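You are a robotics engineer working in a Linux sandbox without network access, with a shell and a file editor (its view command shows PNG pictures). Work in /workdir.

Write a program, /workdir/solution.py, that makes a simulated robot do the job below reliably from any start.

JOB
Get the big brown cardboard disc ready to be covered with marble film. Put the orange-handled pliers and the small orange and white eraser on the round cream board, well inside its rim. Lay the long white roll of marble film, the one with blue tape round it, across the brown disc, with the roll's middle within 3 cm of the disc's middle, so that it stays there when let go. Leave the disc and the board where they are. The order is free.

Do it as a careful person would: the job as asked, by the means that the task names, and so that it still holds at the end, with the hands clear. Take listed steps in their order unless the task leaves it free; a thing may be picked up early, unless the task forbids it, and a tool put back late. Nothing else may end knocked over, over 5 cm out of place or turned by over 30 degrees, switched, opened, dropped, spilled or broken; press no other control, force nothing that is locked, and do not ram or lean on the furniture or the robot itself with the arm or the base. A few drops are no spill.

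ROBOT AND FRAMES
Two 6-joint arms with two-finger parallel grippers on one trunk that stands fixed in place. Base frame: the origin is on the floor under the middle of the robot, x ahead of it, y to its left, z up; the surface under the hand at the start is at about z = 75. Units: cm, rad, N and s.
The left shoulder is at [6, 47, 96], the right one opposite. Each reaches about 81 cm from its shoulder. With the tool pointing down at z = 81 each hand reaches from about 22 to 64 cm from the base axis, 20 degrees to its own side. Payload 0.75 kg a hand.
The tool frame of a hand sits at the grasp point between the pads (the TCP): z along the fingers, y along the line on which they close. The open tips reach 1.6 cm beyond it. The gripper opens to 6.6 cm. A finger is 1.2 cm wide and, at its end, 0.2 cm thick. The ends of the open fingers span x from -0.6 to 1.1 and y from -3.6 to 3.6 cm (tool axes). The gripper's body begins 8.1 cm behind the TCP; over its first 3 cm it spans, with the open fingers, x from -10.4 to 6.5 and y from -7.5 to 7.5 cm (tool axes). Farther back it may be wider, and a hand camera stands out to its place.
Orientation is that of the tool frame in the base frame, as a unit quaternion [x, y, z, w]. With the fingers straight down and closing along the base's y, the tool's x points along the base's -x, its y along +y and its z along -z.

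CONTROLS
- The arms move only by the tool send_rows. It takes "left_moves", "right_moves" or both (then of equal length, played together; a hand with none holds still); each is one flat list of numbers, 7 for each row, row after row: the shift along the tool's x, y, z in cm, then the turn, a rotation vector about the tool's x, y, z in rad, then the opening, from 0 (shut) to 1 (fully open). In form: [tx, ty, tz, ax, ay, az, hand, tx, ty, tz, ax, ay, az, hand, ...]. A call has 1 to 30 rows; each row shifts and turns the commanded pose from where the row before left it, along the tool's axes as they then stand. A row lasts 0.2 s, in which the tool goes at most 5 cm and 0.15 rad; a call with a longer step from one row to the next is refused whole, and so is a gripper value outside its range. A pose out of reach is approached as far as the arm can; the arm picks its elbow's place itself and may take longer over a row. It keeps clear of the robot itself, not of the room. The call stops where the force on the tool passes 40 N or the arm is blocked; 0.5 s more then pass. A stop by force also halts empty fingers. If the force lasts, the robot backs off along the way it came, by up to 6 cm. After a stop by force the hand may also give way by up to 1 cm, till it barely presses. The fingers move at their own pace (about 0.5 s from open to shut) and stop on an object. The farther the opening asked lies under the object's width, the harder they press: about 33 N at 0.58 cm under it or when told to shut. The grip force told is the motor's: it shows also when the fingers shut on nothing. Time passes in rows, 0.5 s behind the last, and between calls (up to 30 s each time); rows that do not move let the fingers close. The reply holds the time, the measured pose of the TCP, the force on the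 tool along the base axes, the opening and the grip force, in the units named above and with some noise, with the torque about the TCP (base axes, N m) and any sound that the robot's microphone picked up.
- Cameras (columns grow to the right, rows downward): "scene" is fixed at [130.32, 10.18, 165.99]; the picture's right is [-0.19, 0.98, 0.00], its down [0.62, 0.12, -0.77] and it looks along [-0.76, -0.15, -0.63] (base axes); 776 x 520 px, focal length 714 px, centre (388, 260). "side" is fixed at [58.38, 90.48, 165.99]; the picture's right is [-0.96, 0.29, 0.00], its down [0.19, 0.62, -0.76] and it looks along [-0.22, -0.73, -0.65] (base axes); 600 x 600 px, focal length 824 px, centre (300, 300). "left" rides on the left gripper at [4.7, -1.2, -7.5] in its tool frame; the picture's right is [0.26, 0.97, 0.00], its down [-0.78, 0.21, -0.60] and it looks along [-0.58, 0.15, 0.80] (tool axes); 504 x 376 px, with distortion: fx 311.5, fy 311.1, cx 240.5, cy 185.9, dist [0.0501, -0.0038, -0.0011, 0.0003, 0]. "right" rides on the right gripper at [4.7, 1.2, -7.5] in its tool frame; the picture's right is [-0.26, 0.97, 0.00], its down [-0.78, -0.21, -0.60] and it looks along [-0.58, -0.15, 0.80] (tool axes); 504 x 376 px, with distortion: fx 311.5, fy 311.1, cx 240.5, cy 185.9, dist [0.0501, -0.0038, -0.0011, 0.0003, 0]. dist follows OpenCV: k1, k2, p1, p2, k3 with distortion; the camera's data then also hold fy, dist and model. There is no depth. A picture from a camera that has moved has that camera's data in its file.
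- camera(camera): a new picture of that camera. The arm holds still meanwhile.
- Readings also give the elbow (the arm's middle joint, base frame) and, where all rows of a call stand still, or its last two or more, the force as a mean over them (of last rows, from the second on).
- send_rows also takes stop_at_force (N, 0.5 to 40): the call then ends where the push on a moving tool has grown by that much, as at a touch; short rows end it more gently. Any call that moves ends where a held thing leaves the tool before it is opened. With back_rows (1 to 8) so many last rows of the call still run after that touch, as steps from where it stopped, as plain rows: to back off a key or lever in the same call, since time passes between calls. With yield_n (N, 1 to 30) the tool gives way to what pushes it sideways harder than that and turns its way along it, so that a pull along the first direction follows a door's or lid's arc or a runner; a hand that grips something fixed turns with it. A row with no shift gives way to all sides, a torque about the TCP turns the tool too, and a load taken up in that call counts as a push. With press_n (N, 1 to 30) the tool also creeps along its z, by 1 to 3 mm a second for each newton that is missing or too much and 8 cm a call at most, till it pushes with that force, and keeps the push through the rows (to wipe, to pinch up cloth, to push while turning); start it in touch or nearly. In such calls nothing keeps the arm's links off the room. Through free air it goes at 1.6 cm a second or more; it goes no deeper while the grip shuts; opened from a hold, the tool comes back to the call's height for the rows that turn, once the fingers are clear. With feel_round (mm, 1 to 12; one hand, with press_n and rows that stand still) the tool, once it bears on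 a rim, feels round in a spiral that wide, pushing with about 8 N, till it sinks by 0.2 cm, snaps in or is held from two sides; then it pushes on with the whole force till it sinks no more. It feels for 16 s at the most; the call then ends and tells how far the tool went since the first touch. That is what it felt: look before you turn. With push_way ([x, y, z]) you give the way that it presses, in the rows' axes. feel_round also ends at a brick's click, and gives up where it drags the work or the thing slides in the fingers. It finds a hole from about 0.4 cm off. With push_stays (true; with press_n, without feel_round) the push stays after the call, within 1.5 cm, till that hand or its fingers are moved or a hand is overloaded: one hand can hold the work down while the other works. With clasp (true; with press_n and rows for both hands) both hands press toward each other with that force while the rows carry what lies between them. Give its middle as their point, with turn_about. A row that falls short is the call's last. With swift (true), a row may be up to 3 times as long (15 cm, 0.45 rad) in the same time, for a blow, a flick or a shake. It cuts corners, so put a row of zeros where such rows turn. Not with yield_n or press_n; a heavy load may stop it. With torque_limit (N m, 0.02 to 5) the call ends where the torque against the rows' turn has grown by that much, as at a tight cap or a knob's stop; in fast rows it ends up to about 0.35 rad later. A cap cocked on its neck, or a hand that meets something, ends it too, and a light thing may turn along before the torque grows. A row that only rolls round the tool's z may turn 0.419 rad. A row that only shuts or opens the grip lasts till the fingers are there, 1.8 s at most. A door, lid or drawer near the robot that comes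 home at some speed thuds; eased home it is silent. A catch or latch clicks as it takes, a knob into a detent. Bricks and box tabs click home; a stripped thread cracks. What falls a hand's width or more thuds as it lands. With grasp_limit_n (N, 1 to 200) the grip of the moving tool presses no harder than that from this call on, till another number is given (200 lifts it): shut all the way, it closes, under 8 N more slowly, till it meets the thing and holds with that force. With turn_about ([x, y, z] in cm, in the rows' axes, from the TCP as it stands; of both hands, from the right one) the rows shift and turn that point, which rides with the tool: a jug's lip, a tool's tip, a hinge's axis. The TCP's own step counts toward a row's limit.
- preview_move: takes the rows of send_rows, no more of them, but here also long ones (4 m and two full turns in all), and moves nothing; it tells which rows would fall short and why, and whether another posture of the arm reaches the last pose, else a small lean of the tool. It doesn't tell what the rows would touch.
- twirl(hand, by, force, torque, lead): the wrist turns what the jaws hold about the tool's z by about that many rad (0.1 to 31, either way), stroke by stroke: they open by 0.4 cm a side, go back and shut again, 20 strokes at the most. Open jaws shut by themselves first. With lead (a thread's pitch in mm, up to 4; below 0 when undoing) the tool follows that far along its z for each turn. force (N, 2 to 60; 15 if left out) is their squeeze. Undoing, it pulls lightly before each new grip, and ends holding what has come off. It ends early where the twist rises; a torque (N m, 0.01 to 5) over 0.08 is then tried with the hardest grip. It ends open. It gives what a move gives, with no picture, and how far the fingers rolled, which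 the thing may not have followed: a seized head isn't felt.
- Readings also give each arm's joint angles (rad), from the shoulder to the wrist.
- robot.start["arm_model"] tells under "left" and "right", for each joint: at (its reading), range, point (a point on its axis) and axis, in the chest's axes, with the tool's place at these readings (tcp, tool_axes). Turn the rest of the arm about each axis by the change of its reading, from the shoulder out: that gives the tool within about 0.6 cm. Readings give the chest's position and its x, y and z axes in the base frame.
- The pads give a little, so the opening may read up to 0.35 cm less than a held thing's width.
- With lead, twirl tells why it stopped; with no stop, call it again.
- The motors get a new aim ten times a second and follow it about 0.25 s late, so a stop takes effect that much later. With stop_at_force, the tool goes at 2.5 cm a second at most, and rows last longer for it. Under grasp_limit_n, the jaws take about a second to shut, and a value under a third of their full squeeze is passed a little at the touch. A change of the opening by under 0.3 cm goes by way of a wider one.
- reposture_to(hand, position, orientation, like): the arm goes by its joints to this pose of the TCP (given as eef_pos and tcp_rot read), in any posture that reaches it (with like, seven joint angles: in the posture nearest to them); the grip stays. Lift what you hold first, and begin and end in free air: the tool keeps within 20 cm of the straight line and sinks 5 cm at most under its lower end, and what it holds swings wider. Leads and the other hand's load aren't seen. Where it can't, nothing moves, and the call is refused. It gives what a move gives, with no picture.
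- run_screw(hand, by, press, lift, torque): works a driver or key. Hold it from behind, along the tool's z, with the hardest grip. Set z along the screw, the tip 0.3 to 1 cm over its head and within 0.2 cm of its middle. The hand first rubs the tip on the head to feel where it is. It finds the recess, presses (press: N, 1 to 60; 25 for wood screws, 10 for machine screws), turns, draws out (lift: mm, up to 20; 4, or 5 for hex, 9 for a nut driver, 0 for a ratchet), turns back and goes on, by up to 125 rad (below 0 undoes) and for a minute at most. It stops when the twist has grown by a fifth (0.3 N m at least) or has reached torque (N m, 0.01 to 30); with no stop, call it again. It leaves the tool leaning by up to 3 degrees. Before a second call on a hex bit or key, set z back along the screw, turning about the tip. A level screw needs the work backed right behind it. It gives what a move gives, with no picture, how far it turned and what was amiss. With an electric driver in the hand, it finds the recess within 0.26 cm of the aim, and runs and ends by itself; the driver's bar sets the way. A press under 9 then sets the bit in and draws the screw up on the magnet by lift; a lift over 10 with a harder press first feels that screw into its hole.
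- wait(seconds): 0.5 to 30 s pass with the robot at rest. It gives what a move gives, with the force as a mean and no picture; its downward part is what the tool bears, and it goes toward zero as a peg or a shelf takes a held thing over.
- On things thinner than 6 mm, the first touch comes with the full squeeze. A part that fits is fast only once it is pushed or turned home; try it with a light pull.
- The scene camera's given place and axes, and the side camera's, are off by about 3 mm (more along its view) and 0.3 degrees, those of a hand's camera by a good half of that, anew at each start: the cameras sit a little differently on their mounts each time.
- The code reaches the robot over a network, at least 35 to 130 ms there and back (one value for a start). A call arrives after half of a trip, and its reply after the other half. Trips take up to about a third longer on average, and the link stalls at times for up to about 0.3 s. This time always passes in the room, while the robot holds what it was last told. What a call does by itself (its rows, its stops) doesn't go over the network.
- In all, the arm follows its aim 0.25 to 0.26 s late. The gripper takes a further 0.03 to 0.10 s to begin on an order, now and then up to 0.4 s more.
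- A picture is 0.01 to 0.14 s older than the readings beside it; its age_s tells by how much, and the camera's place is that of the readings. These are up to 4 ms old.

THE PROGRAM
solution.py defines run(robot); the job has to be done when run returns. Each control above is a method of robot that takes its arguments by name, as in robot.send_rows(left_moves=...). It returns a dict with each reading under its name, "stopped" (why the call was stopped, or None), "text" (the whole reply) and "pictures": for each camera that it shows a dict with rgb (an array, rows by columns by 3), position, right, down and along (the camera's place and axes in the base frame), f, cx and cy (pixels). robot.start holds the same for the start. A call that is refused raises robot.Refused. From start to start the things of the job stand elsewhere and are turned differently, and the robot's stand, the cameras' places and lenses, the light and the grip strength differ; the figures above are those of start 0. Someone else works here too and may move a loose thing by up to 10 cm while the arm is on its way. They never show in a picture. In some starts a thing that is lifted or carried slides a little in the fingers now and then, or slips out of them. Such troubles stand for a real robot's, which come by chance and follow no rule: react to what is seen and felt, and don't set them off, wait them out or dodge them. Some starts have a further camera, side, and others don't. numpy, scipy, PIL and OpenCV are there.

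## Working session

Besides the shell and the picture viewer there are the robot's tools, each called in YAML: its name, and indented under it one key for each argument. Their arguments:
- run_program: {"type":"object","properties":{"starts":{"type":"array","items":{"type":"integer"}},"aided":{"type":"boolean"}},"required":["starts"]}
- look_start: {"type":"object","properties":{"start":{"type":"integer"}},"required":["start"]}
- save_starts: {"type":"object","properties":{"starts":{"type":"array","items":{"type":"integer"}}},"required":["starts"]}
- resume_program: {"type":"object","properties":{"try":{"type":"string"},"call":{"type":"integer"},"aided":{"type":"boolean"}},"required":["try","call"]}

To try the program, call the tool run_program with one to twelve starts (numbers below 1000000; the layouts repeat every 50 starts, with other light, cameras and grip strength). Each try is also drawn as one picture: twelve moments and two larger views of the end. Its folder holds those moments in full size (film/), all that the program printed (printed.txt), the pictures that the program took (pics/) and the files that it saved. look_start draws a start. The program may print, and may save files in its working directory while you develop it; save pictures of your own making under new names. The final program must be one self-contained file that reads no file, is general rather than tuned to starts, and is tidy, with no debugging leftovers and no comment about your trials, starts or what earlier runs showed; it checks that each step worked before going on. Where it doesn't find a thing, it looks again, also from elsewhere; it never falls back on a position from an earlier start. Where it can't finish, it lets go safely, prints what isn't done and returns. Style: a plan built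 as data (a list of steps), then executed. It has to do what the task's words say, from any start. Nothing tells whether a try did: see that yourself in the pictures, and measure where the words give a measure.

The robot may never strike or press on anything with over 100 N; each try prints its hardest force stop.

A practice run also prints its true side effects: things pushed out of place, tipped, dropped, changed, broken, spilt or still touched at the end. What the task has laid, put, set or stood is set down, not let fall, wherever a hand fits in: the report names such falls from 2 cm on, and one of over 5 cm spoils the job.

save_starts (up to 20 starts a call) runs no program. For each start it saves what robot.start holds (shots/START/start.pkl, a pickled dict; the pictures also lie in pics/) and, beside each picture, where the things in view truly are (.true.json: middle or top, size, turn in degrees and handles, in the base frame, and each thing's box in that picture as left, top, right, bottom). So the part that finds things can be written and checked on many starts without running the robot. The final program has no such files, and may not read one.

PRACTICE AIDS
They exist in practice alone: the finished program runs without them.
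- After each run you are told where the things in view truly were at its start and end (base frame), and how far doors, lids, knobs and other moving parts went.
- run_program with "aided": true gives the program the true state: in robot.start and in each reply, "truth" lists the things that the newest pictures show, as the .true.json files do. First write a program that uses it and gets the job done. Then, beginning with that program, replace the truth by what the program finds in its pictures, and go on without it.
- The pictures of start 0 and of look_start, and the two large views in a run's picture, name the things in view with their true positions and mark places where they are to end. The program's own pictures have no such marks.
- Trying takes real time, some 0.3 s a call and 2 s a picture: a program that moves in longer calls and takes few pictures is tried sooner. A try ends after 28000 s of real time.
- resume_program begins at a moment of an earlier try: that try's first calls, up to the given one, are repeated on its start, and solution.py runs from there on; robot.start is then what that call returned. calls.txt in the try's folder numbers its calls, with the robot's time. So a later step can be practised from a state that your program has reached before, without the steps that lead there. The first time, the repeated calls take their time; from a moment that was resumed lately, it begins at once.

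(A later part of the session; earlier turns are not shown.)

resume_program:
  try: "007_start0"
  call: 271

```text
start 0: the program ran to its end; ended at 537 s after 117 calls; force stops 0; side effects: cream disc was pushed out of place; picture: runs/036_start0/film.png
truly, at the start (base frame, cm): eraser middle [40.3, -10.5, 75.9], turned -90.0 degrees; cream board top [31.3, 17.2, 75.2], turned 89.0 degrees; pliers middle [35.1, -15.0, 76.0], turned -90.0 degrees; taped marble film roll middle [60.0, -10.9, 77.1], turned -90.0 degrees; brown cardboard disc top [36.0, -15.0, 75.3], turned -90.0 degrees; pliers handle middle [37.5, -12.9, 76.0], turned to -0.0 degrees (shut 0.0, open 22.0); cardboard disc middle [36.0, -15.0, 75.2], turned -90.0 degrees; cream board disc middle [31.4, 19.3, 75.1], turned 89.0 degrees; glue gun stand middle [54.3, -39.3, 76.6], turned to -0.0 degrees (shut 0.0, open 135.0)
truly, at the end (base frame, cm): eraser middle [23.5, 42.0, 75.7], turned 123.0 degrees; cream board top [28.6, 40.5, 75.2], turned 81.0 degrees; pliers middle [29.8, 41.9, 75.9], turned -89.0 degrees; taped marble film roll middle [35.7, -14.9, 77.4], turned -93.0 degrees; brown cardboard disc top [35.6, -14.9, 75.3], turned -90.0 degrees; cardboard disc middle [35.6, -14.8, 75.2], turned -90.0 degrees; cream board disc middle [29.0, 42.5, 75.1], turned 81.0 degrees; pliers handle middle [32.2, 44.0, 75.8], turned to 0.0 degrees (shut 0.0, open 22.0)
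truly, parts that move: pliers handle turns from 0 (shut) to 22 (open) degrees: -0 at the start, -0 to -0 on the way, 0 at the end; glue gun stand turns from 0 (shut) to 135 (open) degrees: -0 at the start, -0 to -0 on the way, -0 at the end; glue gun trigger turns from 0 (shut) to 16 (open) degrees: -0 at the start, -0 to -0 on the way, -0 at the end
Looking again, because the eraser lay too near the base plate for a grip.
eraser onto the cream board: left hand, from (24.3, 5.6) at 57 deg to (23.4, 40.7) at 300 deg
film roll onto the brown disc: right hand, from (59.5, -11.2) at 90 deg to (34.3, -15.2) at 88 deg
All steps are done.
```

```bash
cd /workdir && ls && cp -r src src_v8 && wc -l src/* && awk 'length>120{print FILENAME": "FNR": "length}' src/*.py; cat build.sh
```

```text
an1.py
an2.py
an3.py
an4.py
build.sh
common.py
ed.py
pics
reg0.py
runs
shots
solution.py
solution_v6_clean.py
src
src_old
src_v2
src_v3
src_v4
src_v5
src_v6
src_v7
start0
t_44.py
t_44b.py
t_46.py
t_46b.py
t_board.py
t_board2.py
t_clut.py
t_dbg.py
t_gun.py
t_haz.py
t_plan.py
t_rake.py
t_rc.py
t_reg.py
t_roll.py
t_sh.py
t_slips.py
t_stuck.py
t_vis.py
tab.py
  429 src/a_vision.py
  246 src/b_arm.py
  392 src/c_plan.py
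  287 src/d_job.py
   55 src/x_exp1.py
   25 src/x_exp2.py
   27 src/x_exp3.py
   15 src/x_exp4.py
   21 src/x_exp5.py
   20 src/x_exp6.py
    8 src/x_watch.py
   53 src/z_dev.py
 1578 total
src/x_exp1.py: 11: 153
src/x_exp1.py: 42: 137
src/x_exp1.py: 52: 122
src/x_exp2.py: 8: 204
src/x_exp2.py: 10: 127
src/x_exp3.py: 8: 121
src/x_exp3.py: 9: 139
src/x_exp4.py: 8: 134
src/x_exp4.py: 10: 123
src/x_exp5.py: 8: 230
src/x_exp5.py: 20: 154
src/x_exp6.py: 7: 169
src/z_dev.py: 17: 169
src/z_dev.py: 22: 121
src/z_dev.py: 23: 122
src/z_dev.py: 29: 145
src/z_dev.py: 31: 134
src/z_dev.py: 32: 234
src/z_dev.py: 33: 162
src/z_dev.py: 40: 1486
src/z_dev.py: 50: 125
#!/bin/bash
cd /workdir; cat src/a_vision.py src/b_arm.py src/c_plan.py src/d_job.py > solution.py
[ "$1" = dev ] && cat src/z_dev.py >> solution.py
python3 -c "import ast;ast.parse(open('solution.py').read())" && wc -l solution.py
```

```bash
cd /workdir && cat src/b_arm.py
```

```text
# ---------------------------------------------------------------- the arms

class StepFailed(Exception):
    """A step did not work; the executor makes the hands safe, looks again and retries."""


FULL_GAP = 6.6
DOWN = Rotation.from_quat([0, 1, 0, 0])
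WRIST_TO_TOOL = Rotation.from_matrix([[0, 0, 1], [0, 1, 0], [-1, 0, 0]])
FRICTION_LAG = np.radians([0.1, 0.95, 0.5, 0.15, 0.25, 0.2])   # how far a moving joint trails its aim
MOUNT_HALF_SIZE = (12.5, 9.5)       # of the room round the block that an arm stands on
HAND_CORNERS = [*product((-9.0, 6.5), (-5.5, 5.5), [-8.1]), *product([0], (-7.5, 7.5), [-8.1]),
                *product((-1.9, 1.9), (-5.2, 5.2), [-4.0])]


def stacked(*columns):
    return np.stack(np.broadcast_arrays(*columns), axis=-1)


def tool_turn(facing, lean=0.0, bank=0.0):
    """Fingers down with the camera facing a heading, leant that way and banked to its left."""
    return Rotation.from_euler("ZXY", stacked(facing, bank, -lean)) * DOWN


class Arm:
    """One arm.  Poses are true ones in the scene's frame unless they are called readings."""

    def __init__(self, robot, name):
        self.robot, self.name, self.reply = robot, name, robot.start
        model = robot.start["arm_model"][name]
        points = np.array(model["point"])
        upper = points[3] - points[1]
        self.shoulder = points[1] + robot.start["chest position"]
        self.inward = -np.sign(self.shoulder[1])
        self.upper, self.fore = length(upper), length(points[5] - points[3])
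        self.hand = length(model["tcp"] - points[5])
        self.lowest_rise = np.arcsin(upper[2] / self.upper) + model["at"][1] - model["range"][1][1]
        self.error_turn, self.error_shift = Rotation.identity(), np.zeros(3)
        self.lag, self.opening = FRICTION_LAG, 1.0
        self.fingers = View(robot.start["pictures"][name]).black
        self.parking = self.choose_parking(np.array(robot.start["pictures"]["scene"]["position"]))
        self.restart()

    def restart(self):
        """Take the measured pose as the commanded one."""
        self.aim = self.reading()
        self.posture = self.joints(*self.aim)
        self.way, self.sag = np.zeros(6), np.zeros(6)

    def catch_up(self):
        """Infer the commanded pose from the measured one, as rows that fall short do not leave it as planned."""
        self.aim = self.place_of(self.joints(*self.reading()) + self.sag + self.way * self.lag)

    def reading(self):
        return (np.array(self.reply[self.name + "_eef_pos"], float),
                Rotation.from_quat(self.reply[self.name + "_tcp_rot"]))

    def pose(self):
        position, turn = self.reading()
        return position + self.error_shift, self.error_turn * turn

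    def as_read(self, position, turn):
        return position - self.error_shift, self.error_turn.inv() * turn

    def gap(self):
        return self.reply[self.name + "_finger_gap"]

    def squeezes(self):
        return self.gap() > self.opening * FULL_GAP + 0.35

    def distance_to(self, point):
        return length(point - self.shoulder[:2])

    def wrist(self, position, turn):
        return position - self.hand * turn.apply(UP) - self.shoulder

    def joints(self, position, turn):
        """Swing, rise of the upper arm, bend of the elbow and the three wrist angles."""
        wrist = self.wrist(position, turn)
        span = np.clip(length(wrist), 5.0, self.upper + self.fore - 1e-3)
        rise = (np.arcsin(wrist[..., 2] / length(wrist))
                + np.arccos((self.upper ** 2 + span ** 2 - self.fore ** 2) / (2 * self.upper * span)))
        bend = np.arccos((span ** 2 - self.upper ** 2 - self.fore ** 2) / (2 * self.upper * self.fore))
        forearm = Rotation.from_euler("ZY", stacked(bearing(wrist), bend - rise))
        return np.hstack([stacked(bearing(wrist), rise, bend),
                          (forearm.inv() * turn * WRIST_TO_TOOL.inv()).as_euler("XYX")])

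    def place_of(self, joints):
        swing, rise, bend = joints[:3]
        upper = Rotation.from_euler("ZY", [swing, -rise])
        forearm = Rotation.from_euler("ZY", [swing, bend - rise])
        turn = forearm * Rotation.from_euler("XYX", joints[3:]) * WRIST_TO_TOOL
        return (self.shoulder + upper.apply([self.upper, 0, 0]) + forearm.apply([self.fore, 0, 0])
                + self.hand * turn.apply(UP)), turn

    def tightness(self, position, turn):
        """From 0 with room to spare to 1 as near to full stretch, or to the robot's base, as is safe."""
        position, turn = self.as_read(position, turn)
        corners = np.array([position + turn.apply(corner) for corner in HAND_CORNERS])
        off_plate = np.maximum(corners[..., 0] - PLATE_FRONT, corners[..., 2] - PLATE_TOP)
        off_mount = np.max(np.abs(corners - self.shoulder)[..., :2] - MOUNT_HALF_SIZE, axis=-1)
        off_base = np.minimum(off_plate, off_mount).min(axis=0)
        off_stretch = self.upper + self.fore - length(self.wrist(position, turn))
        return np.maximum((8.0 - off_stretch) / 5.0, (1.8 - off_base) / 1.5)

    def strain(self, position, turn):
        """How hard poses are to take: 0 with room to spare, 1 at the last safe distance from a limit."""
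        joints = self.joints(*self.as_read(position, turn))
        return np.max([self.tightness(position, turn),
                       (self.lowest_rise + 0.25 - joints[..., 1]) / 0.2,
                       (np.abs(joints[..., 5]) - 2.3) / 0.5], axis=0).clip(0)

    def send(self, rows):
        for first in range(0, len(rows), 30):
            flat = [float(value) for row in rows[first:first + 30] for value in row]
            try:
                self.reply = self.robot.send_rows(**{self.name + "_moves": flat})
            except self.robot.Refused as refusal:
                self.restart()
                raise StepFailed(f"a move of the {self.name} arm was refused: {refusal}")
            if self.reply["stopped"]:
                self.restart()
                raise StepFailed(f"the {self.name} arm was stopped: {self.reply['stopped']}")

    def follow(self, path, touching=False):
        """Run through joint postures, one a row, with each joint's aim ahead by its friction lag."""
        rows, old_way = [], self.way
        mark = self.posture if touching else self.joints(*self.reading())
        for joints in path:
            moved = np.abs(joints - mark) > 0.0015
            self.way = np.where(moved, np.sign(joints - mark), self.way)
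            mark = np.where(moved, joints, mark)
            position, turn = self.place_of(joints + self.sag + self.way * self.lag)
            shift, spin = position - self.aim[0], (self.aim[1].inv() * turn).as_rotvec()
            parts = 1 + int(max(length(shift) / 4.8, length(spin) / 0.145))
            for part in range(parts):
                axes = self.aim[1] * Rotation.from_rotvec(spin * part / parts)
                rows.append([*axes.inv().apply(shift / parts), *(spin / parts), self.opening])
            self.aim, self.posture = (position, turn), joints
        self.send(rows)
        if not touching:
            miss = wrap(self.posture - self.joints(*self.reading()))
            lead = self.sag + self.way * self.lag + miss
            self.lag = np.clip(self.lag + 0.3 * miss * self.way * (self.way * old_way < 0),
                               0.6 * FRICTION_LAG, 1.5 * FRICTION_LAG)
            self.sag = np.clip(lead - self.way * self.lag, -0.07, 0.07)
            self.catch_up()

    def move(self, position, turn, speed=1.5, touching=False):
        """A straight move, at so many cm a row."""
        start, start_turn = self.place_of(self.posture) if touching else self.reading()
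        end, end_turn = self.as_read(position, turn)
        spin = (start_turn.inv() * end_turn).as_rotvec()
        count = 1 + int(max(length(end - start), 25 * length(spin)) / speed)
        share = np.arange(1, count + 1)[:, None] / count
        self.follow(self.joints(start + (end - start) * share,
                                start_turn * Rotation.from_rotvec(spin * share)), touching)

    def rise(self, height, speed):
        position, turn = self.pose()
        self.move(position + height * UP, turn, speed)

    def ease_up(self, height):
        """Come just clear of a surface that the hand bears on; a small rise is apt to stick or to jump."""
        position, turn = self.pose()
        for _ in range(6):
            self.move(position + height * UP, turn)
            if 0.5 * height < self.pose()[0][2] - position[2] < height + 0.25:
                break

    def settle(self, position, turn, speed=1.5, tolerance=0.25):
        """Move, and correct what is left till the hand is there."""
        for _ in range(3):
            self.move(position, turn, speed)
            here, here_turn = self.pose()
            if length(here - position) < tolerance and (here_turn.inv() * turn).magnitude() < 0.02:
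                break

    def swing_to(self, position, turn):
        """A move by the joints, for free air."""
        start, end = self.joints(*self.reading()), self.joints(*self.as_read(position, turn))
        count = 1 + int(np.max(np.abs(end - start) / [0.07, 0.1, 0.1, 0.1, 0.1, 0.11]))
        self.follow(np.linspace(start, end, count + 1)[1:])

    def touch_down(self, position, turn, start):
        """Sink in small steps till the hand bears on something; tells how far above the aim that was.

        Friction alone can raise the force or hold the hand back, but not both at once.
        """
        least = np.full(2, np.inf)
        for height in np.arange(start, -1.6, -0.25):
            self.move(position + height * UP, turn, touching=height < start)
            above = self.pose()[0][2] - position[2]
            felt = np.array([above - height, self.reply[self.name + "_ft_force"][2]])
            least = np.minimum(least, felt)
            behind, push = felt - least
            if behind > 0.2 and push > 3.0 and behind * push > 2.0:
                break
            if behind > 1.1:        # held back with no force: the arm keeps itself clear of the robot's base
                self.catch_up()
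                break
        return above

    def set_gap(self, gap, rows=1):
        """Open or shut the fingers, evenly over so many rows."""
        start, self.opening = self.gap() / FULL_GAP, float(np.clip(gap / FULL_GAP, 0, 1))
        self.send([[0] * 6 + [v] for v in np.linspace(start, self.opening, rows + 1)[1:].clip(0, 1)])

    def placed(self, picture):
        """A picture from the hand's camera, with the camera where it truly is."""
        view, tcp = View(picture, self.fingers), self.reading()[0]
        view.axes = self.error_turn.as_matrix() @ view.axes
        view.position = tcp + self.error_turn.apply(view.position - tcp) + self.error_shift
        return view

    def look(self):
        return self.placed(self.robot.camera(camera=self.name)["pictures"][self.name])

    def calibrate(self, view, pattern, doubt_shift=0.3):
        """Renew the hand's true pose from the marble in its view, if there is enough of it."""
        fix = register(view, pattern, self.pose()[0], 0.05, doubt_shift)
        if fix:
            self.error_turn, self.error_shift = fix[0] * self.error_turn, self.error_shift + fix[1]
        return view

    def choose_parking(self, eye):
        """A pose over the robot's own base, or out to the side if that hides less of the table from an eye."""
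        def clearance(pose):
            hand = pose[0] + np.outer((0, 8, 16), UP)
            hidden = eye + (hand - eye) * (eye[2] - TABLE_Z) / (eye[2] - hand[:, 2:])
            return min(length(hidden[:, :2] - TABLE_MIDDLE).min(), 45)

        facings = self.inward * np.radians([85, -28])
        return max([(at_height(self.shoulder[:2] + reach * heading(facing), TABLE_Z + 29), tool_turn(facing))
                    for reach, facing in zip((25, 36), facings)], key=clearance)

    def park(self):
        """Rise, then tuck the hand away, out of the scene camera's sight."""
        position, turn = self.pose()
        if position[2] < TABLE_Z + 11:
            self.rise(3.0, 0.6)
            self.move(position + 5.0 * UP - 7.0 * turn.apply(UP), turn)
        if length(position - self.parking[0]) > 4:
            self.swing_to(*self.parking)
```

```bash
cd /workdir && cat src/d_job.py
```

```text
# ---------------------------------------------------------------- doing it

MAX_ROUNDS = 32
MAX_FAILURES = 9            # of one step
MAX_DROP = 1.7              # how far over its place a thing may seem to be when it is let go
STRAY = 14.0                # how far from its known way a thing is looked for at first
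RAKE_LENGTH = 5.0
SEARCH_POINTS = ((35, -15), (35, 15), (58, -15), (58, 15))


class Job:
    def __init__(self, robot, plan):
        self.robot, self.plan = robot, plan
        self.arms = [Arm(robot, "left"), Arm(robot, "right")]
        self.grips = {step: all_grips(step, self.arms) for step in plan}
        self.places, self.trails, self.overviews, self.surroundings = {}, {}, [], None
        self.moves, self.misses, self.to_move = Counter(), Counter(), set()
        self.pattern = veins(View(robot.start["pictures"]["scene"]))[0]
        for arm in self.arms:
            arm.calibrate(arm.placed(robot.start["pictures"][arm.name]), self.pattern, doubt_shift=1.5)

    # ------------------------------------------------------------ looking

    def picture(self, camera):
        return View(self.robot.camera(camera=camera)["pictures"][camera])

    def overview(self, point):
        """A picture of the table round a point, from high up with the nearer hand."""
        arm = min(self.arms, key=lambda arm: arm.distance_to(point))
        way = point - arm.shoulder[:2]
        facing = arm.inward * np.clip(arm.inward * bearing(way), -0.5, 1.4)
        place = arm.shoulder[:2] + np.clip(length(way) - 10, 28, 42) * heading(facing)
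        arm.swing_to(at_height(place, TABLE_Z + 28), tool_turn(facing))
        view = arm.calibrate(arm.look(), self.pattern)
        arm.park()
        return view

    def further_views(self):
        """Views from elsewhere, for things that the scene camera does not show."""
        if "side" in self.robot.start["pictures"]:
            view = self.picture("side")
            register(view, self.pattern, view.position, 0.02, 1.0)
            yield view
        for thing in LOOSE + MATS:
            for point in self.trails.get(thing, SEARCH_POINTS):
                if thing not in self.places:
                    yield self.overview(np.array(point, float))

    def find_things(self, view):
        for group, min_share in ((LOOSE, 0.6), (MATS, 0.15)):
            for thing in group:
                trail = self.trails.get(thing, [])
                area = around(trail, thing.radius + STRAY * (1 + self.misses[thing])) if trail else TABLE_AREA
                hints = [Spot(point) for point in trail if thing in MATS]       # a covered mat hardly stands out
                spot = self.places.get(thing) or locate(thing, view, min_share, area, hints)
                if spot:
                    self.places[thing], self.trails[thing] = spot, [spot.xy]
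            for thing in set(group) & set(self.places):
                view.leave_out(thing, self.places[thing])
        return len(self.places) == len(LOOSE + MATS)

    def survey(self):
        """With the hands out of the way, find everything anew and see what stands round it."""
        for arm in self.arms:
            arm.park()
        scene, self.places = self.picture("scene"), {}
        complete = self.find_things(scene)
        self.pattern = veins(scene)[0]
        if not complete:
            any(self.find_things(view) for view in self.further_views())
        self.misses = Counter({thing: self.misses[thing] + 1 for thing in LOOSE + MATS if thing not in self.places})
        self.surroundings = Surroundings([scene, *self.overviews], self.places)
        if DISC in self.places and not self.overviews:
            unseen = self.surroundings.unseen_near(self.places[DISC].xy, ROLL.radius + 9)
            if len(unseen):
                self.overviews.append(self.overview(unseen.mean(axis=0)))
                self.find_things(self.overviews[-1])
                self.surroundings = Surroundings([scene, *self.overviews], self.places)

    def neighbours(self, thing, within):
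        """The loose things that lie on a thing or so near it."""
        return {other for other in LOOSE if other in self.places and other is not thing
                and gap_between(self.places, other, thing) < within}

    def is_done(self, step):
        if not {step.thing, step.onto} <= set(self.places) or step.thing in self.to_move:
            return False
        spot, middle = self.places[step.thing], self.places[step.onto].xy
        off_rim = step.onto.radius - length(spot.to_table(step.thing.outline) - middle).max()
        return (length(spot.xy - middle) <= step.done_within and (off_rim > 1.8 or not step.within_rim)
                and not self.neighbours(step.thing, -1.0))

    def can_begin(self, step):
        if not {step.thing, step.onto} <= set(self.places):
            return False
        return step.thing in self.to_move or self.neighbours(step.onto, 0).isdisjoint(step.must_leave)

    def recheck(self, thing, spot, view):
        """The thing's spot as the hand's camera sees it from near by."""
        if thing is ROLL:
            found = refine(thing, [view, self.picture("scene")], spot, 0.25)
        else:
            found = (refine(thing, [view], spot, 0.25)
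                     or locate(thing, view, 0.25, around([spot.xy], thing.radius + 4)))
        if found:
            found.yaw = spot.yaw + wrap(found.yaw - spot.yaw, thing.period)
        if not found or length(found.to_table(thing.outline) - spot.to_table(thing.outline)).max() > 2.5:
            raise StepFailed(f"the {thing.name} did not show at the expected place")
        return found

    # ------------------------------------------------------------ handling

    def approach(self, planner, transfer):
        """Bring the open hand just over the thing, looking as it goes."""
        grip, thing = transfer.grip, transfer.grip.step.thing
        arm, spot = grip.arm, transfer.route[0]
        position, turn = planner.pose(grip, spot)
        back = -turn.apply(UP)
        arm.set_gap(FULL_GAP)
        arm.swing_to(position + 17.0 * back, turn)
        arm.calibrate(arm.look(), self.pattern)
        arm.settle(position + 9.0 * back, turn)
        spot = self.recheck(thing, spot, arm.calibrate(arm.look(), self.pattern))
        position, turn = planner.pose(grip, spot)
        if max(arm.strain(position, turn), arm.strain(*planner.pose(grip, transfer.route[-1]))) > MAX_STRAIN + 0.25:
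            raise StepFailed(f"the {arm.name} arm does not reach as far as was planned")
        arm.move(position + 5.5 * UP, turn, 1.0)
        arm.move(position + max(3.2, thing.height + 0.5) * UP, turn, 0.7)
        transfer.route[0] = self.recheck(thing, spot, arm.look())

    def take(self, planner, transfer):
        """Feel for the surface and shut the fingers just over it."""
        grip, step, arm = transfer.grip, transfer.grip.step, transfer.grip.arm
        position, turn = planner.pose(grip, transfer.route[0])
        arm.set_gap(grip.hold.open_to)
        for aside in (0, 0.35, -0.35):
            aim = position + aside * turn.apply([0, 1, 0])
            arm.move(aim + 2.5 * UP, turn, 0.6)
            surface = arm.touch_down(aim, turn, 1.9)
            if surface < 0.7:
                break
            arm.rise(2.5 - surface, 0.6)
        else:
            arm.error_shift = arm.error_shift - 0.25 * UP
            raise StepFailed(f"a finger met something beside the {step.thing.name}")
        arm.ease_up(step.tip_clearance)
        arm.set_gap(grip.hold.shut_to, rows=6)
        arm.set_gap(grip.hold.shut_to)
        if not self.holds(grip):
            arm.set_gap(grip.hold.open_to, rows=4)
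            raise StepFailed(f"the fingers missed the {step.thing.name}")
        arm.error_shift = arm.error_shift - surface * UP

    @staticmethod
    def holds(grip):
        return grip.arm.squeezes() and grip.hold.widths[0] <= grip.arm.gap() <= grip.hold.widths[2]

    def check_hold(self, grip):
        if not self.holds(grip):
            raise StepFailed(f"the {grip.step.thing.name} slipped")

    def carry(self, planner, grip, route, lift):
        """Lift the thing and carry it through the spots of a route."""
        arm, step = grip.arm, grip.step
        arm.settle(*planner.carried_pose(grip, route[0], lift), 0.4, tolerance=0.4)
        self.check_hold(grip)
        for start, end in zip(route, route[1:]):
            sweep = length(end.to_table(step.thing.outline) - start.to_table(step.thing.outline)).max()
            poses = planner.carried_pose(grip, leg(start, end, 2 + int(sweep))[1:], lift)
            arm.follow(arm.joints(*arm.as_read(*poses)))
            self.check_hold(grip)

    def set_down(self, planner, grip, spot):
        """Lower the thing till it bears, then open the fingers slowly and only a little."""
        arm, step = grip.arm, grip.step
        position, turn = planner.pose(grip, spot)
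        position = position + step.tip_clearance * UP
        arm.settle(position + 2.6 * UP, turn, 0.6, tolerance=0.4)
        arm.touch_down(position, turn, 2.1)
        arm.rise(0.12, 1.0)
        if arm.pose()[0][2] > position[2] + MAX_DROP:
            raise StepFailed(f"the {step.thing.name} did not come down far enough")
        arm.set_gap(max(arm.gap(), grip.hold.widths[0]) + 1.4, rows=10)

    def perform(self, planner, transfer):
        grip, thing = transfer.grip, transfer.grip.step.thing
        self.trails[thing] = [spot.xy for spot in reversed(transfer.route)]
        try:
            self.approach(planner, transfer)
            self.take(planner, transfer)
            self.to_move.add(thing)             # wherever it might fall, it has yet to be set down
            self.carry(planner, grip, transfer.route, transfer.lift)
            self.set_down(planner, grip, transfer.route[-1])
            self.to_move.discard(thing)
        except StepFailed:
            for other in self.grips[grip.step]:
                other.failures += other.arm is grip.arm and other.hold is grip.hold
            self.let_go(planner, transfer)
            raise

    def let_go(self, planner, transfer):
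        """After a mishap, set down whatever is still between the fingers, if it can be where it was taken."""
        grip, arm = transfer.grip, transfer.grip.arm
        if not arm.squeezes():
            return
        position, turn = arm.pose()
        yaw = bearing(turn.apply([0, 1, 0])) - np.pi / 2 - grip.flip
        spot = Spot(position[:2] - grip.hold.along * heading(yaw), yaw)
        try:
            if self.holds(grip):
                self.carry(planner, grip, [spot, transfer.route[0]], transfer.lift)
                spot = transfer.route[0]
            self.set_down(planner, grip, spot)
        except StepFailed:
            arm.set_gap(arm.gap() + 1.4, rows=10)

    def rake_out(self, planner, step):
        """Draw a thing away from the base plate with the shut fingers."""
        arm, position, turn = planner.rake(step)
        back = -turn.apply(UP)
        arm.swing_to(position + (4.0, 0, 0) + 15.0 * back, turn)
        arm.calibrate(arm.look(), self.pattern)
        arm.set_gap(0.0)
        arm.settle(position + 4.0 * back, turn, 0.8)
        arm.move(position + 0.5 * back, turn, 0.5)
        arm.touch_down(position + (1.2, 0, 0), turn, 0.6)       # right at the plate, the arm would not go lower
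        arm.ease_up(0.3)
        arm.move(arm.pose()[0] + (RAKE_LENGTH, 0, 0), turn, 0.4)
        arm.move(arm.pose()[0] - (1.0, 0, 0), turn, 0.4)

    # ------------------------------------------------------------ the executor

    def work_on(self, step, open_steps):
        planner = Planner(self.arms, self.grips, self.places, self.surroundings)
        self.to_move.discard(step.thing)
        if not planner.has_room(step):
            self.to_move |= self.neighbours(step.onto, 0)
            raise StepFailed(f"there is no room for the {step.thing.name}")
        transfer = planner.plan(step, open_steps, self.moves[step])
        if transfer:
            print(f"{step}: {transfer.grip.arm.name} hand, from {transfer.route[0]} to {transfer.route[-1]}")
            self.perform(planner, transfer)
            self.moves[step] += 1
        elif self.neighbours(step.thing, 1.8):
            self.to_move |= self.neighbours(step.thing, 1.8)
            raise StepFailed(f"there is no room for the fingers beside the {step.thing.name}")
        else:
            self.rake_out(planner, step)
            raise StepFailed(f"the {step.thing.name} lay too near the base plate for a grip")

    def open_steps(self):
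        self.survey()
        return [step for step in self.plan if not self.is_done(step)]

    def execute(self):
        """Work till two fresh looks, some seconds apart, show every step done; returns the steps that are not."""
        failures, open_steps = Counter(), self.plan
        for rounds_left in range(MAX_ROUNDS, -1, -1):
            step = None
            try:
                open_steps = self.open_steps()
                if not open_steps:
                    self.robot.wait(seconds=4.0)
                    open_steps = self.open_steps()
                if not open_steps or not rounds_left:
                    break
                step = min(filter(self.can_begin, open_steps), default=None,
                           key=lambda s: (failures[s] // 3, s.thing not in self.to_move))
                if failures[step] >= MAX_FAILURES:
                    break
                if step is None:
                    raise StepFailed("not everything was found")
                self.work_on(step, open_steps)
            except StepFailed as failure:
                failures[step] += 1
                print(f"Looking again, because {failure}.")
        return open_steps


def run(robot):
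    left_over = Job(robot, PLAN).execute()
    for step in left_over:
        print(f"Not done: {step}.")
    if not left_over:
        print("All steps are done.")
```

```bash
cd /workdir && cat src/c_plan.py
```

```text
# ---------------------------------------------------------------- the plan

@dataclass(frozen=True)
class Hold:
    """A place where the fingers can take a thing."""
    along: float            # from the thing's middle
    widths: tuple           # least, usual and greatest finger gap of a good hold
    shut_to: float = 0.0    # fingers that stop short do not squeeze a round thing away if it slips

    @property
    def open_to(self):
        return min(self.widths[1] + 2.4, FULL_GAP)

    @property
    def fingers(self):
        """Where the open fingers stand beside the thing."""
        side = self.open_to / 2 + 0.3
        return np.array(list(product(self.along + np.array([-1.0, 0, 1.0]), (-side, side))))


@dataclass(frozen=True)
class Step:
    """Lay a thing on one of the two round mats."""
    thing: Thing
    onto: Thing
    aim_within: float       # how far from the mat's middle the thing's middle may be aimed ...
    done_within: float      # ... and how far from it it may end
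    hold: Hold              # where the thing hangs level in the fingers
    tip_clearance: float    # height of the fingertips over the thing's underside
    margin: float           # room wanted round it
    leans: tuple            # degrees; a leaning hand reaches farther out, or nearer to the base plate
    max_bank: float = 0.0   # degrees; so does one that is turned about a round thing's axis
    drags: tuple = ()       # further holds, only good for drawing the thing along the table
    must_leave: tuple = ()  # things that have to be off the mat first

    @property
    def within_rim(self):
        return self.thing.radius < self.onto.radius

    def __str__(self):
        return f"{self.thing.name} onto the {self.onto.name}"


ROLL_HOLD = Hold(0.0, (3.85, 4.2, 4.6), shut_to=3.45)
PLAN = [
    Step(PLIERS, onto=BOARD, aim_within=4.2, done_within=6.0, hold=Hold(-0.2, (4.9, 5.9, 6.3)),
         tip_clearance=0.25, margin=1.8, leans=(0, 10, 18, 25, -15, -30),
         drags=(Hold(-4.8, (1.5, 2.3, 3.5)), Hold(0.8, (4.6, 5.4, 6.3)), Hold(5.5, (4.6, 5.8, 6.3)))),
    Step(ERASER, onto=BOARD, aim_within=4.6, done_within=5.7, hold=Hold(0.0, (0.8, 2.2, 2.7)),
         tip_clearance=0.25, margin=1.6, leans=(0, 10, 18, 25, -15, -30)),
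    Step(ROLL, onto=DISC, aim_within=1.2, done_within=2.0, hold=ROLL_HOLD,
         tip_clearance=0.4, margin=3.2, leans=(0, 10, 20, 29), max_bank=15,
         drags=tuple(replace(ROLL_HOLD, along=along) for along in (-18, -13, -8, 8, 13, 18)),
         must_leave=(PLIERS, ERASER)),
]


# ---------------------------------------------------------------- what is in the way

HAZARD_STEP = 0.4


def crowding(room, wanted):
    return 20 * np.maximum(1 - room / wanted, 0) ** 2


def gap_between(places, thing, other):
    """Below zero where the thing lies on the other."""
    return other.distance(places[other], places[thing].to_table(thing.footprint)).min()


def cell_index(points):
    shape = np.diff(TABLE_AREA)[::2] // HAZARD_STEP
    index = np.round((points - TABLE_AREA[::2]) / HAZARD_STEP).clip(0, shape - 1).astype(int)
    return index[..., 0], index[..., 1]


class Surroundings:
    """Where clutter stands on the table and where no camera has looked, from the first views that show it."""

    def __init__(self, views, places):
        self.cells = grid(TABLE_AREA, HAZARD_STEP)
        self.unseen = self.cells[..., 0] > PLATE_FRONT + 4
        clutter, free = np.zeros_like(self.unseen), np.ones_like(self.unseen)
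        for thing, spot in places.items():
            free &= thing.distance(spot, self.cells) > 1.4       # clear of its shadow
        for view in views:
            rgb, seen = view.top(TABLE_AREA, HAZARD_STEP, TABLE_Z)
            bright = rgb.max(axis=2)
            yellowish = blur(rgb[..., 1] - 1.07 * rgb[..., 2], 1.0) > 0
            odd = seen & free & self.unseen & ((bright < 0.3) | (rgb.min(axis=2) < 0.62 * bright) | yellowish)
            _, labels, stats, _ = cv2.connectedComponentsWithStats(np.uint8(odd))
            points = self.cells[odd & (stats[labels, cv2.CC_STAT_AREA] >= 6)]
            for height in np.arange(0, 4.1, 0.25):      # one picture does not tell how high they are
                share = height / (view.position[2] - TABLE_Z)
                clutter[cell_index(points + share * (view.position[:2] - points))] = True
            self.unseen &= bright == 0
        self.hazard = np.maximum(crowding(self.distance_to(clutter & free), 4.5),
                                 0.05 * crowding(self.distance_to(self.unseen), 4.0))
        table = np.zeros(free.shape, np.uint8)          # between things that lie on it, there surely is table
        if not free.all():
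            cv2.fillConvexPoly(table, cv2.convexHull(np.int32(np.argwhere(~free)[:, ::-1])), 1)
        self.brink = 0.3 * crowding(self.distance_to(table == 0), 11.0)

    @staticmethod
    def distance_to(mask):
        outside, inside = (cv2.distanceTransform(np.uint8(m), cv2.DIST_L2, 5).clip(0, 99) for m in (~mask, mask))
        return HAZARD_STEP * (outside - inside)

    def unseen_near(self, point, radius):
        return self.cells[self.unseen & (length(self.cells - point) < radius)]

    def cost(self, points):
        """The cost of bringing each set of points so near to clutter or to ground that is out of sight."""
        return self.hazard[cell_index(points)].max(axis=-1)

    def brink_cost(self, spots):
        return self.brink[cell_index(spots.xy)]


# ---------------------------------------------------------------- how to do a step

CARRY_HEIGHT = 2.7          # low, so that a thing that slips out hardly falls
CROSSING_HEIGHT = 3.7       # where the way passes over another thing
DUCKING_HEIGHT = 0.9        # while a part of the thing is under the base plate
RELAY_COST = 4.0            # of setting a thing down on the way, to take it again from nearer by
MAX_STRAIN = 1.15
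EASY_STRAIN = 0.8


def strain_cost(strain):
    return np.where(strain < MAX_STRAIN, 1.5 * strain ** 2 + 40 * np.maximum(strain - 1, 0), np.inf)


def swing_cost(thing, angle):
    angle = np.abs(wrap(angle))
    return 0.04 * thing.radius * angle * (1 + angle)


def all_spots(points, yaws):
    return Spot(np.repeat(points, len(yaws), axis=0), np.tile(yaws, len(points)))


def leg(start, end, count):
    """Spots on the way from one spot to another, closer together at both ends."""
    share = 0.5 - 0.5 * np.cos(np.linspace(0, np.pi, count + 1))
    return Spot(start.xy + np.outer(share, end.xy - start.xy), start.yaw + share * wrap(end.yaw - start.yaw))


@dataclass
class Grip:
    """A way for a hand to hold a step's thing."""
    arm: Arm
    step: Step
    hold: Hold
    flip: float
    lean: float
    failures: int = 0

    @property
    def drags(self):
        return self.hold is not self.step.hold

    @property
    def cost(self):
        off_balance = abs(self.hold.along) / self.step.thing.radius
        leaning = (3.0 if self.lean > 0 else 30.0) * self.lean ** 2       # leant back, the hand's body hangs low
        return leaning + 1.1 * off_balance + 0.3 * self.failures ** 3

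    def banked_pose(self, spot, floor, bank):
        turn = tool_turn(spot.yaw + self.flip, self.lean, bank)
        depth = (1.6 * np.cos(self.lean) + 0.6 * np.sin(abs(self.lean))) * np.cos(bank) + 3.5 * np.abs(np.sin(bank))
        middle = at_height(spot.to_table([(self.hold.along, 0)])[..., 0, :], floor + self.step.thing.height / 2)
        middle, down = middle - turn.apply([0.25, 0, 0]), turn.apply(UP)
        return middle + down * ((floor + depth - middle[..., 2]) / down[..., 2])[..., None], turn

    def pose(self, spot, floor):
        """The tool's pose with the fingers astride the thing and their lowest corner on the floor.

        What slips out of a banked hand is sent rolling, so the hand banks no more than its reach needs.
        """
        if not self.step.max_bank:
            return self.banked_pose(spot, floor, 0.0)
        left, right = (self.arm.tightness(*self.banked_pose(spot, floor, bank)) for bank in (0.05, -0.05))
        excess, gain = np.maximum((left + right) / 2 - EASY_STRAIN, 0), (right - left) / 0.1
        limit = np.radians(self.step.max_bank)
        return self.banked_pose(spot, floor, np.clip(excess * gain / (gain ** 2 + 1), -limit, limit))


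def all_grips(step, arms):
    ways = product(arms, (step.hold, *step.drags), (0, np.pi), np.radians(step.leans))
    return [Grip(arm, step, hold, flip, lean) for arm, hold, flip, lean in ways]


def banking(turn):
    return np.abs(turn.apply([0, 1, 0])[..., 2])


def covered(step, spots):
    """Points that the thing and the fingers take up when it is set down at the spots."""
    return spots.to_table(np.vstack([step.thing.footprint, step.hold.fingers]))


@dataclass
class Transfer:
    """One pick and place: the grip, the spots it passes (first, via, last) and the height of the carry."""
    grip: Grip
    route: list
    lift: float


@dataclass
class Planner:
    """Finds the cheapest transfer for a step, given where everything was last seen."""
    arms: list
    grips: dict
    places: dict
    surroundings: Surroundings

    @property
    def plate_front(self):
        return PLATE_FRONT + np.mean([arm.error_shift[0] for arm in self.arms])

    def floor(self, points):
        return TABLE_Z + np.max([mat.height * (length(points - self.places[mat].xy) < mat.radius)
                                 for mat in MATS if mat in self.places], axis=0)

    def pose(self, grip, spot):
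        return grip.pose(spot, self.floor(spot.to_table(grip.hold.fingers)).max(axis=-1))

    def room(self, step, points, things=LOOSE):
        """The least distance from each set of points to any thing but the step's own."""
        others = [thing for thing in things if thing in self.places and thing is not step.thing]
        return np.min([np.full(points.shape[:-2], 99.0)]
                      + [thing.distance(self.places[thing], points).min(axis=-1) for thing in others], axis=0)

    def trailing_cost(self, step, points):
        """The cost of what a thing that trails on the table would run into: other things, and the mats' edges."""
        edges = tuple(mat for mat in MATS if mat in self.places and gap_between(self.places, step.thing, mat) > 0)
        return crowding(self.room(step, points, LOOSE + edges), 1.5)

    def off_plate(self, points):
        return points[..., 0].min(axis=-1) - self.plate_front

    def hazard(self, step, points):
        return self.surroundings.cost(points) + np.minimum(crowding(self.off_plate(points), step.margin + 0.8), 30)

    def carried_pose(self, grip, spots, lift):
        clear = ramp(self.off_plate(spots.to_table(grip.step.thing.outline)), 0.3, 1.5)
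        return grip.pose(spots, TABLE_Z + grip.step.tip_clearance + clear * lift + (1 - clear) * DUCKING_HEIGHT)

    def reach_cost(self, grip, spots):
        position, turn = self.pose(grip, spots)
        corners = np.stack([position + turn.apply(corner) for corner in HAND_CORNERS], axis=-2)
        return (strain_cost(grip.arm.strain(position, turn)) + 50 * banking(turn) ** 2
                + 0.15 * np.minimum(self.surroundings.cost(corners[..., :2]), 20))

    def take_cost(self, grip):
        """The cost of taking the thing with this grip where it lies now."""
        spot = self.places[grip.step.thing]
        room = self.room(grip.step, spot.to_table(grip.hold.fingers))
        return 1.5 * self.reach_cost(grip, spot) + 0.2 * crowding(room, 0.5) if room > -0.3 else np.inf

    def spot_cost(self, step, spots):
        points = covered(step, spots)
        room = self.room(step, points)
        fits = (room > 0.3) & (self.off_plate(points) > 0.5)
        return np.where(fits, self.hazard(step, points) + crowding(room, step.margin), np.inf)

    def goals(self, step):
        """Spots where the step would be done, and what each costs."""
        middle = self.places[step.onto].xy
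        offsets = np.vstack([[0, 0], *(r * circle(1.0)[::3] for r in np.arange(step.aim_within, 1, -0.7))])
        spots = all_spots(middle + offsets, np.radians(np.arange(0, 360, 15 if step.within_rim else 4)))
        off_middle = (length(spots.xy - middle) / step.aim_within) ** 2
        off_rim = step.onto.radius - length(spots.to_table(step.thing.outline) - middle).max(axis=-1)
        cost = off_middle + crowding(off_rim, 4.5) if step.within_rim else 5 * off_middle
        return spots, cost + self.spot_cost(step, spots)

    def has_room(self, step):
        return np.isfinite(self.goals(step)[1]).any()

    def relays(self, step):
        """Spots on the way to the mat where the thing could be set down for another grip, and their costs."""
        start, middle = self.places[step.thing], self.places[step.onto].xy
        points = grid(around([start.xy, middle], 8), 2).reshape(-1, 2)
        turns = np.arange(-3, 4) * (10 if step.thing is ROLL else 20)
        spots = all_spots(points[length(points - start.xy) > 3], start.yaw + np.radians(turns))
        footprint = spots.to_table(step.thing.footprint)
        if step.thing is ROLL:
            unsafe = crowding(self.room(step, footprint, MATS), 2.0)
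        else:
            unsafe = 4 * np.ptp(self.floor(footprint), axis=1) + 2 * self.surroundings.brink_cost(spots)
        cramped = 1.5 * ramp(spots.xy[:, 0] - self.plate_front, 16, 8)
        way_on = np.max([self.surroundings.cost(footprint + share * (middle - spots.xy)[:, None])
                         for share in np.linspace(0.1, 0.8, 8)], axis=0)
        return spots, self.spot_cost(step, spots) + unsafe + cramped + 0.7 * way_on

    def onward_cost(self, grip, relays, goals, goal_cost):
        """The cost of finishing with this grip from each of the spots on the way."""
        yaws, which = np.unique(relays.yaw, return_inverse=True)
        finish = self.reach_cost(grip, goals) + goal_cost + swing_cost(grip.step.thing, goals.yaw - yaws[:, None])
        return grip.cost + self.reach_cost(grip, relays) + finish.min(axis=1)[which]

    def best_route(self, grip, end):
        """The cheapest way to a spot, straight or round a corner, as (cost, transfer)."""
        step, start = grip.step, self.places[grip.step.thing]
        halfway, sideways = leg(start, end, 2)[1], heading(bearing(end.xy - start.xy) + np.pi / 2)
        options = []
        for aside, yaw in product((0, -4, 4, -9, 9), (halfway.yaw, start.yaw, end.yaw)):
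            via = Spot(halfway.xy + aside * sideways, yaw)
            legs = leg(start, via, 10), leg(via, end, 10)
            spots = Spot(np.vstack([part.xy for part in legs]), np.hstack([part.yaw for part in legs]))
            points = spots.to_table(step.thing.footprint)
            danger, room = self.hazard(step, points), self.room(step, points)
            lift = CARRY_HEIGHT if room.min() > 0.7 * step.margin else CROSSING_HEIGHT
            if grip.drags:
                danger += self.trailing_cost(step, points)
            elif step.thing is not ROLL:
                danger += crowding(self.room(step, points, [ROLL]), 1.5) + self.surroundings.brink_cost(spots)
            position, turn = self.carried_pose(grip, spots, lift)
            strain = grip.arm.strain(position, turn)
            near = ramp(room, step.margin, -1)
            cost = (danger.mean() + 0.5 * danger.max() + step.margin * (1.2 * near.max() + 2 * near.mean())
                    + 0.04 * abs(aside) + 0.1 * (yaw != halfway.yaw) + 15 * banking(turn).mean()
                    + 40 * max(strain.max() - max(1, strain[0]), 0))
            options.append((cost, Transfer(grip, [start, via, end], lift)))
        return min(options, key=lambda option: option[0])

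    def wishes(self, step, leaving):
        """The ground that another step's goals cover, and their costs once some things have moved on."""
        cleared = replace(self, places={t: spot for t, spot in self.places.items() if t not in leaving})
        spots, cost = cleared.goals(step)
        cost += np.min([self.reach_cost(grip, spots) + grip.cost + min(self.take_cost(grip), RELAY_COST)
                        for grip in self.grips[step] if not grip.drags], axis=0)
        cost = np.minimum(cost, 1e3)
        good = cost < cost.min() + 20
        return covered(step, spots[good]), cost[good] - cost.min(), step.margin

    @staticmethod
    def room_left(step, spot, wishes):
        """What the other steps would cost, with this step's thing at a spot."""
        return sum(np.min(cost + crowding(step.thing.distance(spot, points).min(axis=-1), margin))
                   for points, cost, margin in wishes)

    def plan(self, step, open_steps, moves_made):
        """A transfer to the step's goal or to a spot on the way; None if no grip takes the thing."""
        start, grips = self.places[step.thing], self.grips[step]
        (goals, goal_cost), (relays, relay_cost) = self.goals(step), self.relays(step)
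        onward = np.min([self.onward_cost(grip, relays, goals, goal_cost)
                         for grip in grips if not grip.drags], axis=0)
        by_another = min(onward.min(), 50) + RELAY_COST + 0.2 * length(relays.xy - self.places[step.onto].xy)
        relay_cost += RELAY_COST * (1 + moves_made ** 2) + np.minimum(onward, by_another)
        here, there = start.to_table(step.thing.footprint), relays.to_table(step.thing.footprint)
        dragged = length(relays.xy - start.xy) / step.thing.radius
        drag_cost = relay_cost + np.where(dragged < 1, 0.5 * dragged, np.inf) + np.max(
            [self.trailing_cost(step, here + share * (there - here)) for share in np.linspace(0.2, 1, 5)], axis=0)
        options = []
        for grip in grips:
            take = self.take_cost(grip) + grip.cost
            if take == np.inf:
                continue
            for spots, cost in [(relays, drag_cost)] if grip.drags else [(relays, relay_cost), (goals, goal_cost)]:
                total = take + cost + self.reach_cost(grip, spots) + swing_cost(step.thing, spots.yaw - start.yaw)
                options += [(total[k], grip, spots[k]) for k in np.argsort(total)[:120] if total[k] < np.inf]
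        leaving = [other.thing for other in open_steps]
        wishes = [self.wishes(other, leaving) for other in open_steps
                  if other is not step and {other.thing, other.onto} <= set(self.places)]
        options.sort(key=lambda option: option[0])
        options = [(cost + self.room_left(step, end, wishes), grip, end) for cost, grip, end in options[:800]]
        best_cost, best = np.inf, None
        for cost, grip, end in sorted(options, key=lambda option: option[0])[:150]:
            if cost < best_cost:
                extra, transfer = self.best_route(grip, end)
                if cost + extra < best_cost:
                    best_cost, best = cost + extra, transfer
        return best

    def rake(self, step):
        """For a thing too near the base plate: an arm, and its pose with the shut fingers behind the thing."""
        spot = self.places[step.thing]
        if spot.xy[0] > self.plate_front + 11:
            raise StepFailed(f"no hand reaches the {step.thing.name}")
        arm = min(self.arms, key=lambda arm: arm.distance_to(spot.xy))
        xs, ys = spot.to_table(step.thing.footprint).T
        wanted = np.where(np.abs(ys - ys[:, None]) < 1.5, xs, np.inf).min(axis=1) - 1.4
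        reached = np.maximum(wanted, PLATE_FRONT + arm.error_shift[0] + 0.5)
        best = np.argmin(10 * (reached - wanted) + np.abs(ys - spot.xy[1]))
        behind = np.array([reached[best], ys[best]])
        return arm, at_height(behind, self.floor(behind) + 1.5), tool_turn(arm.inward * np.pi / 2, 0, arm.inward * 0.45)
```

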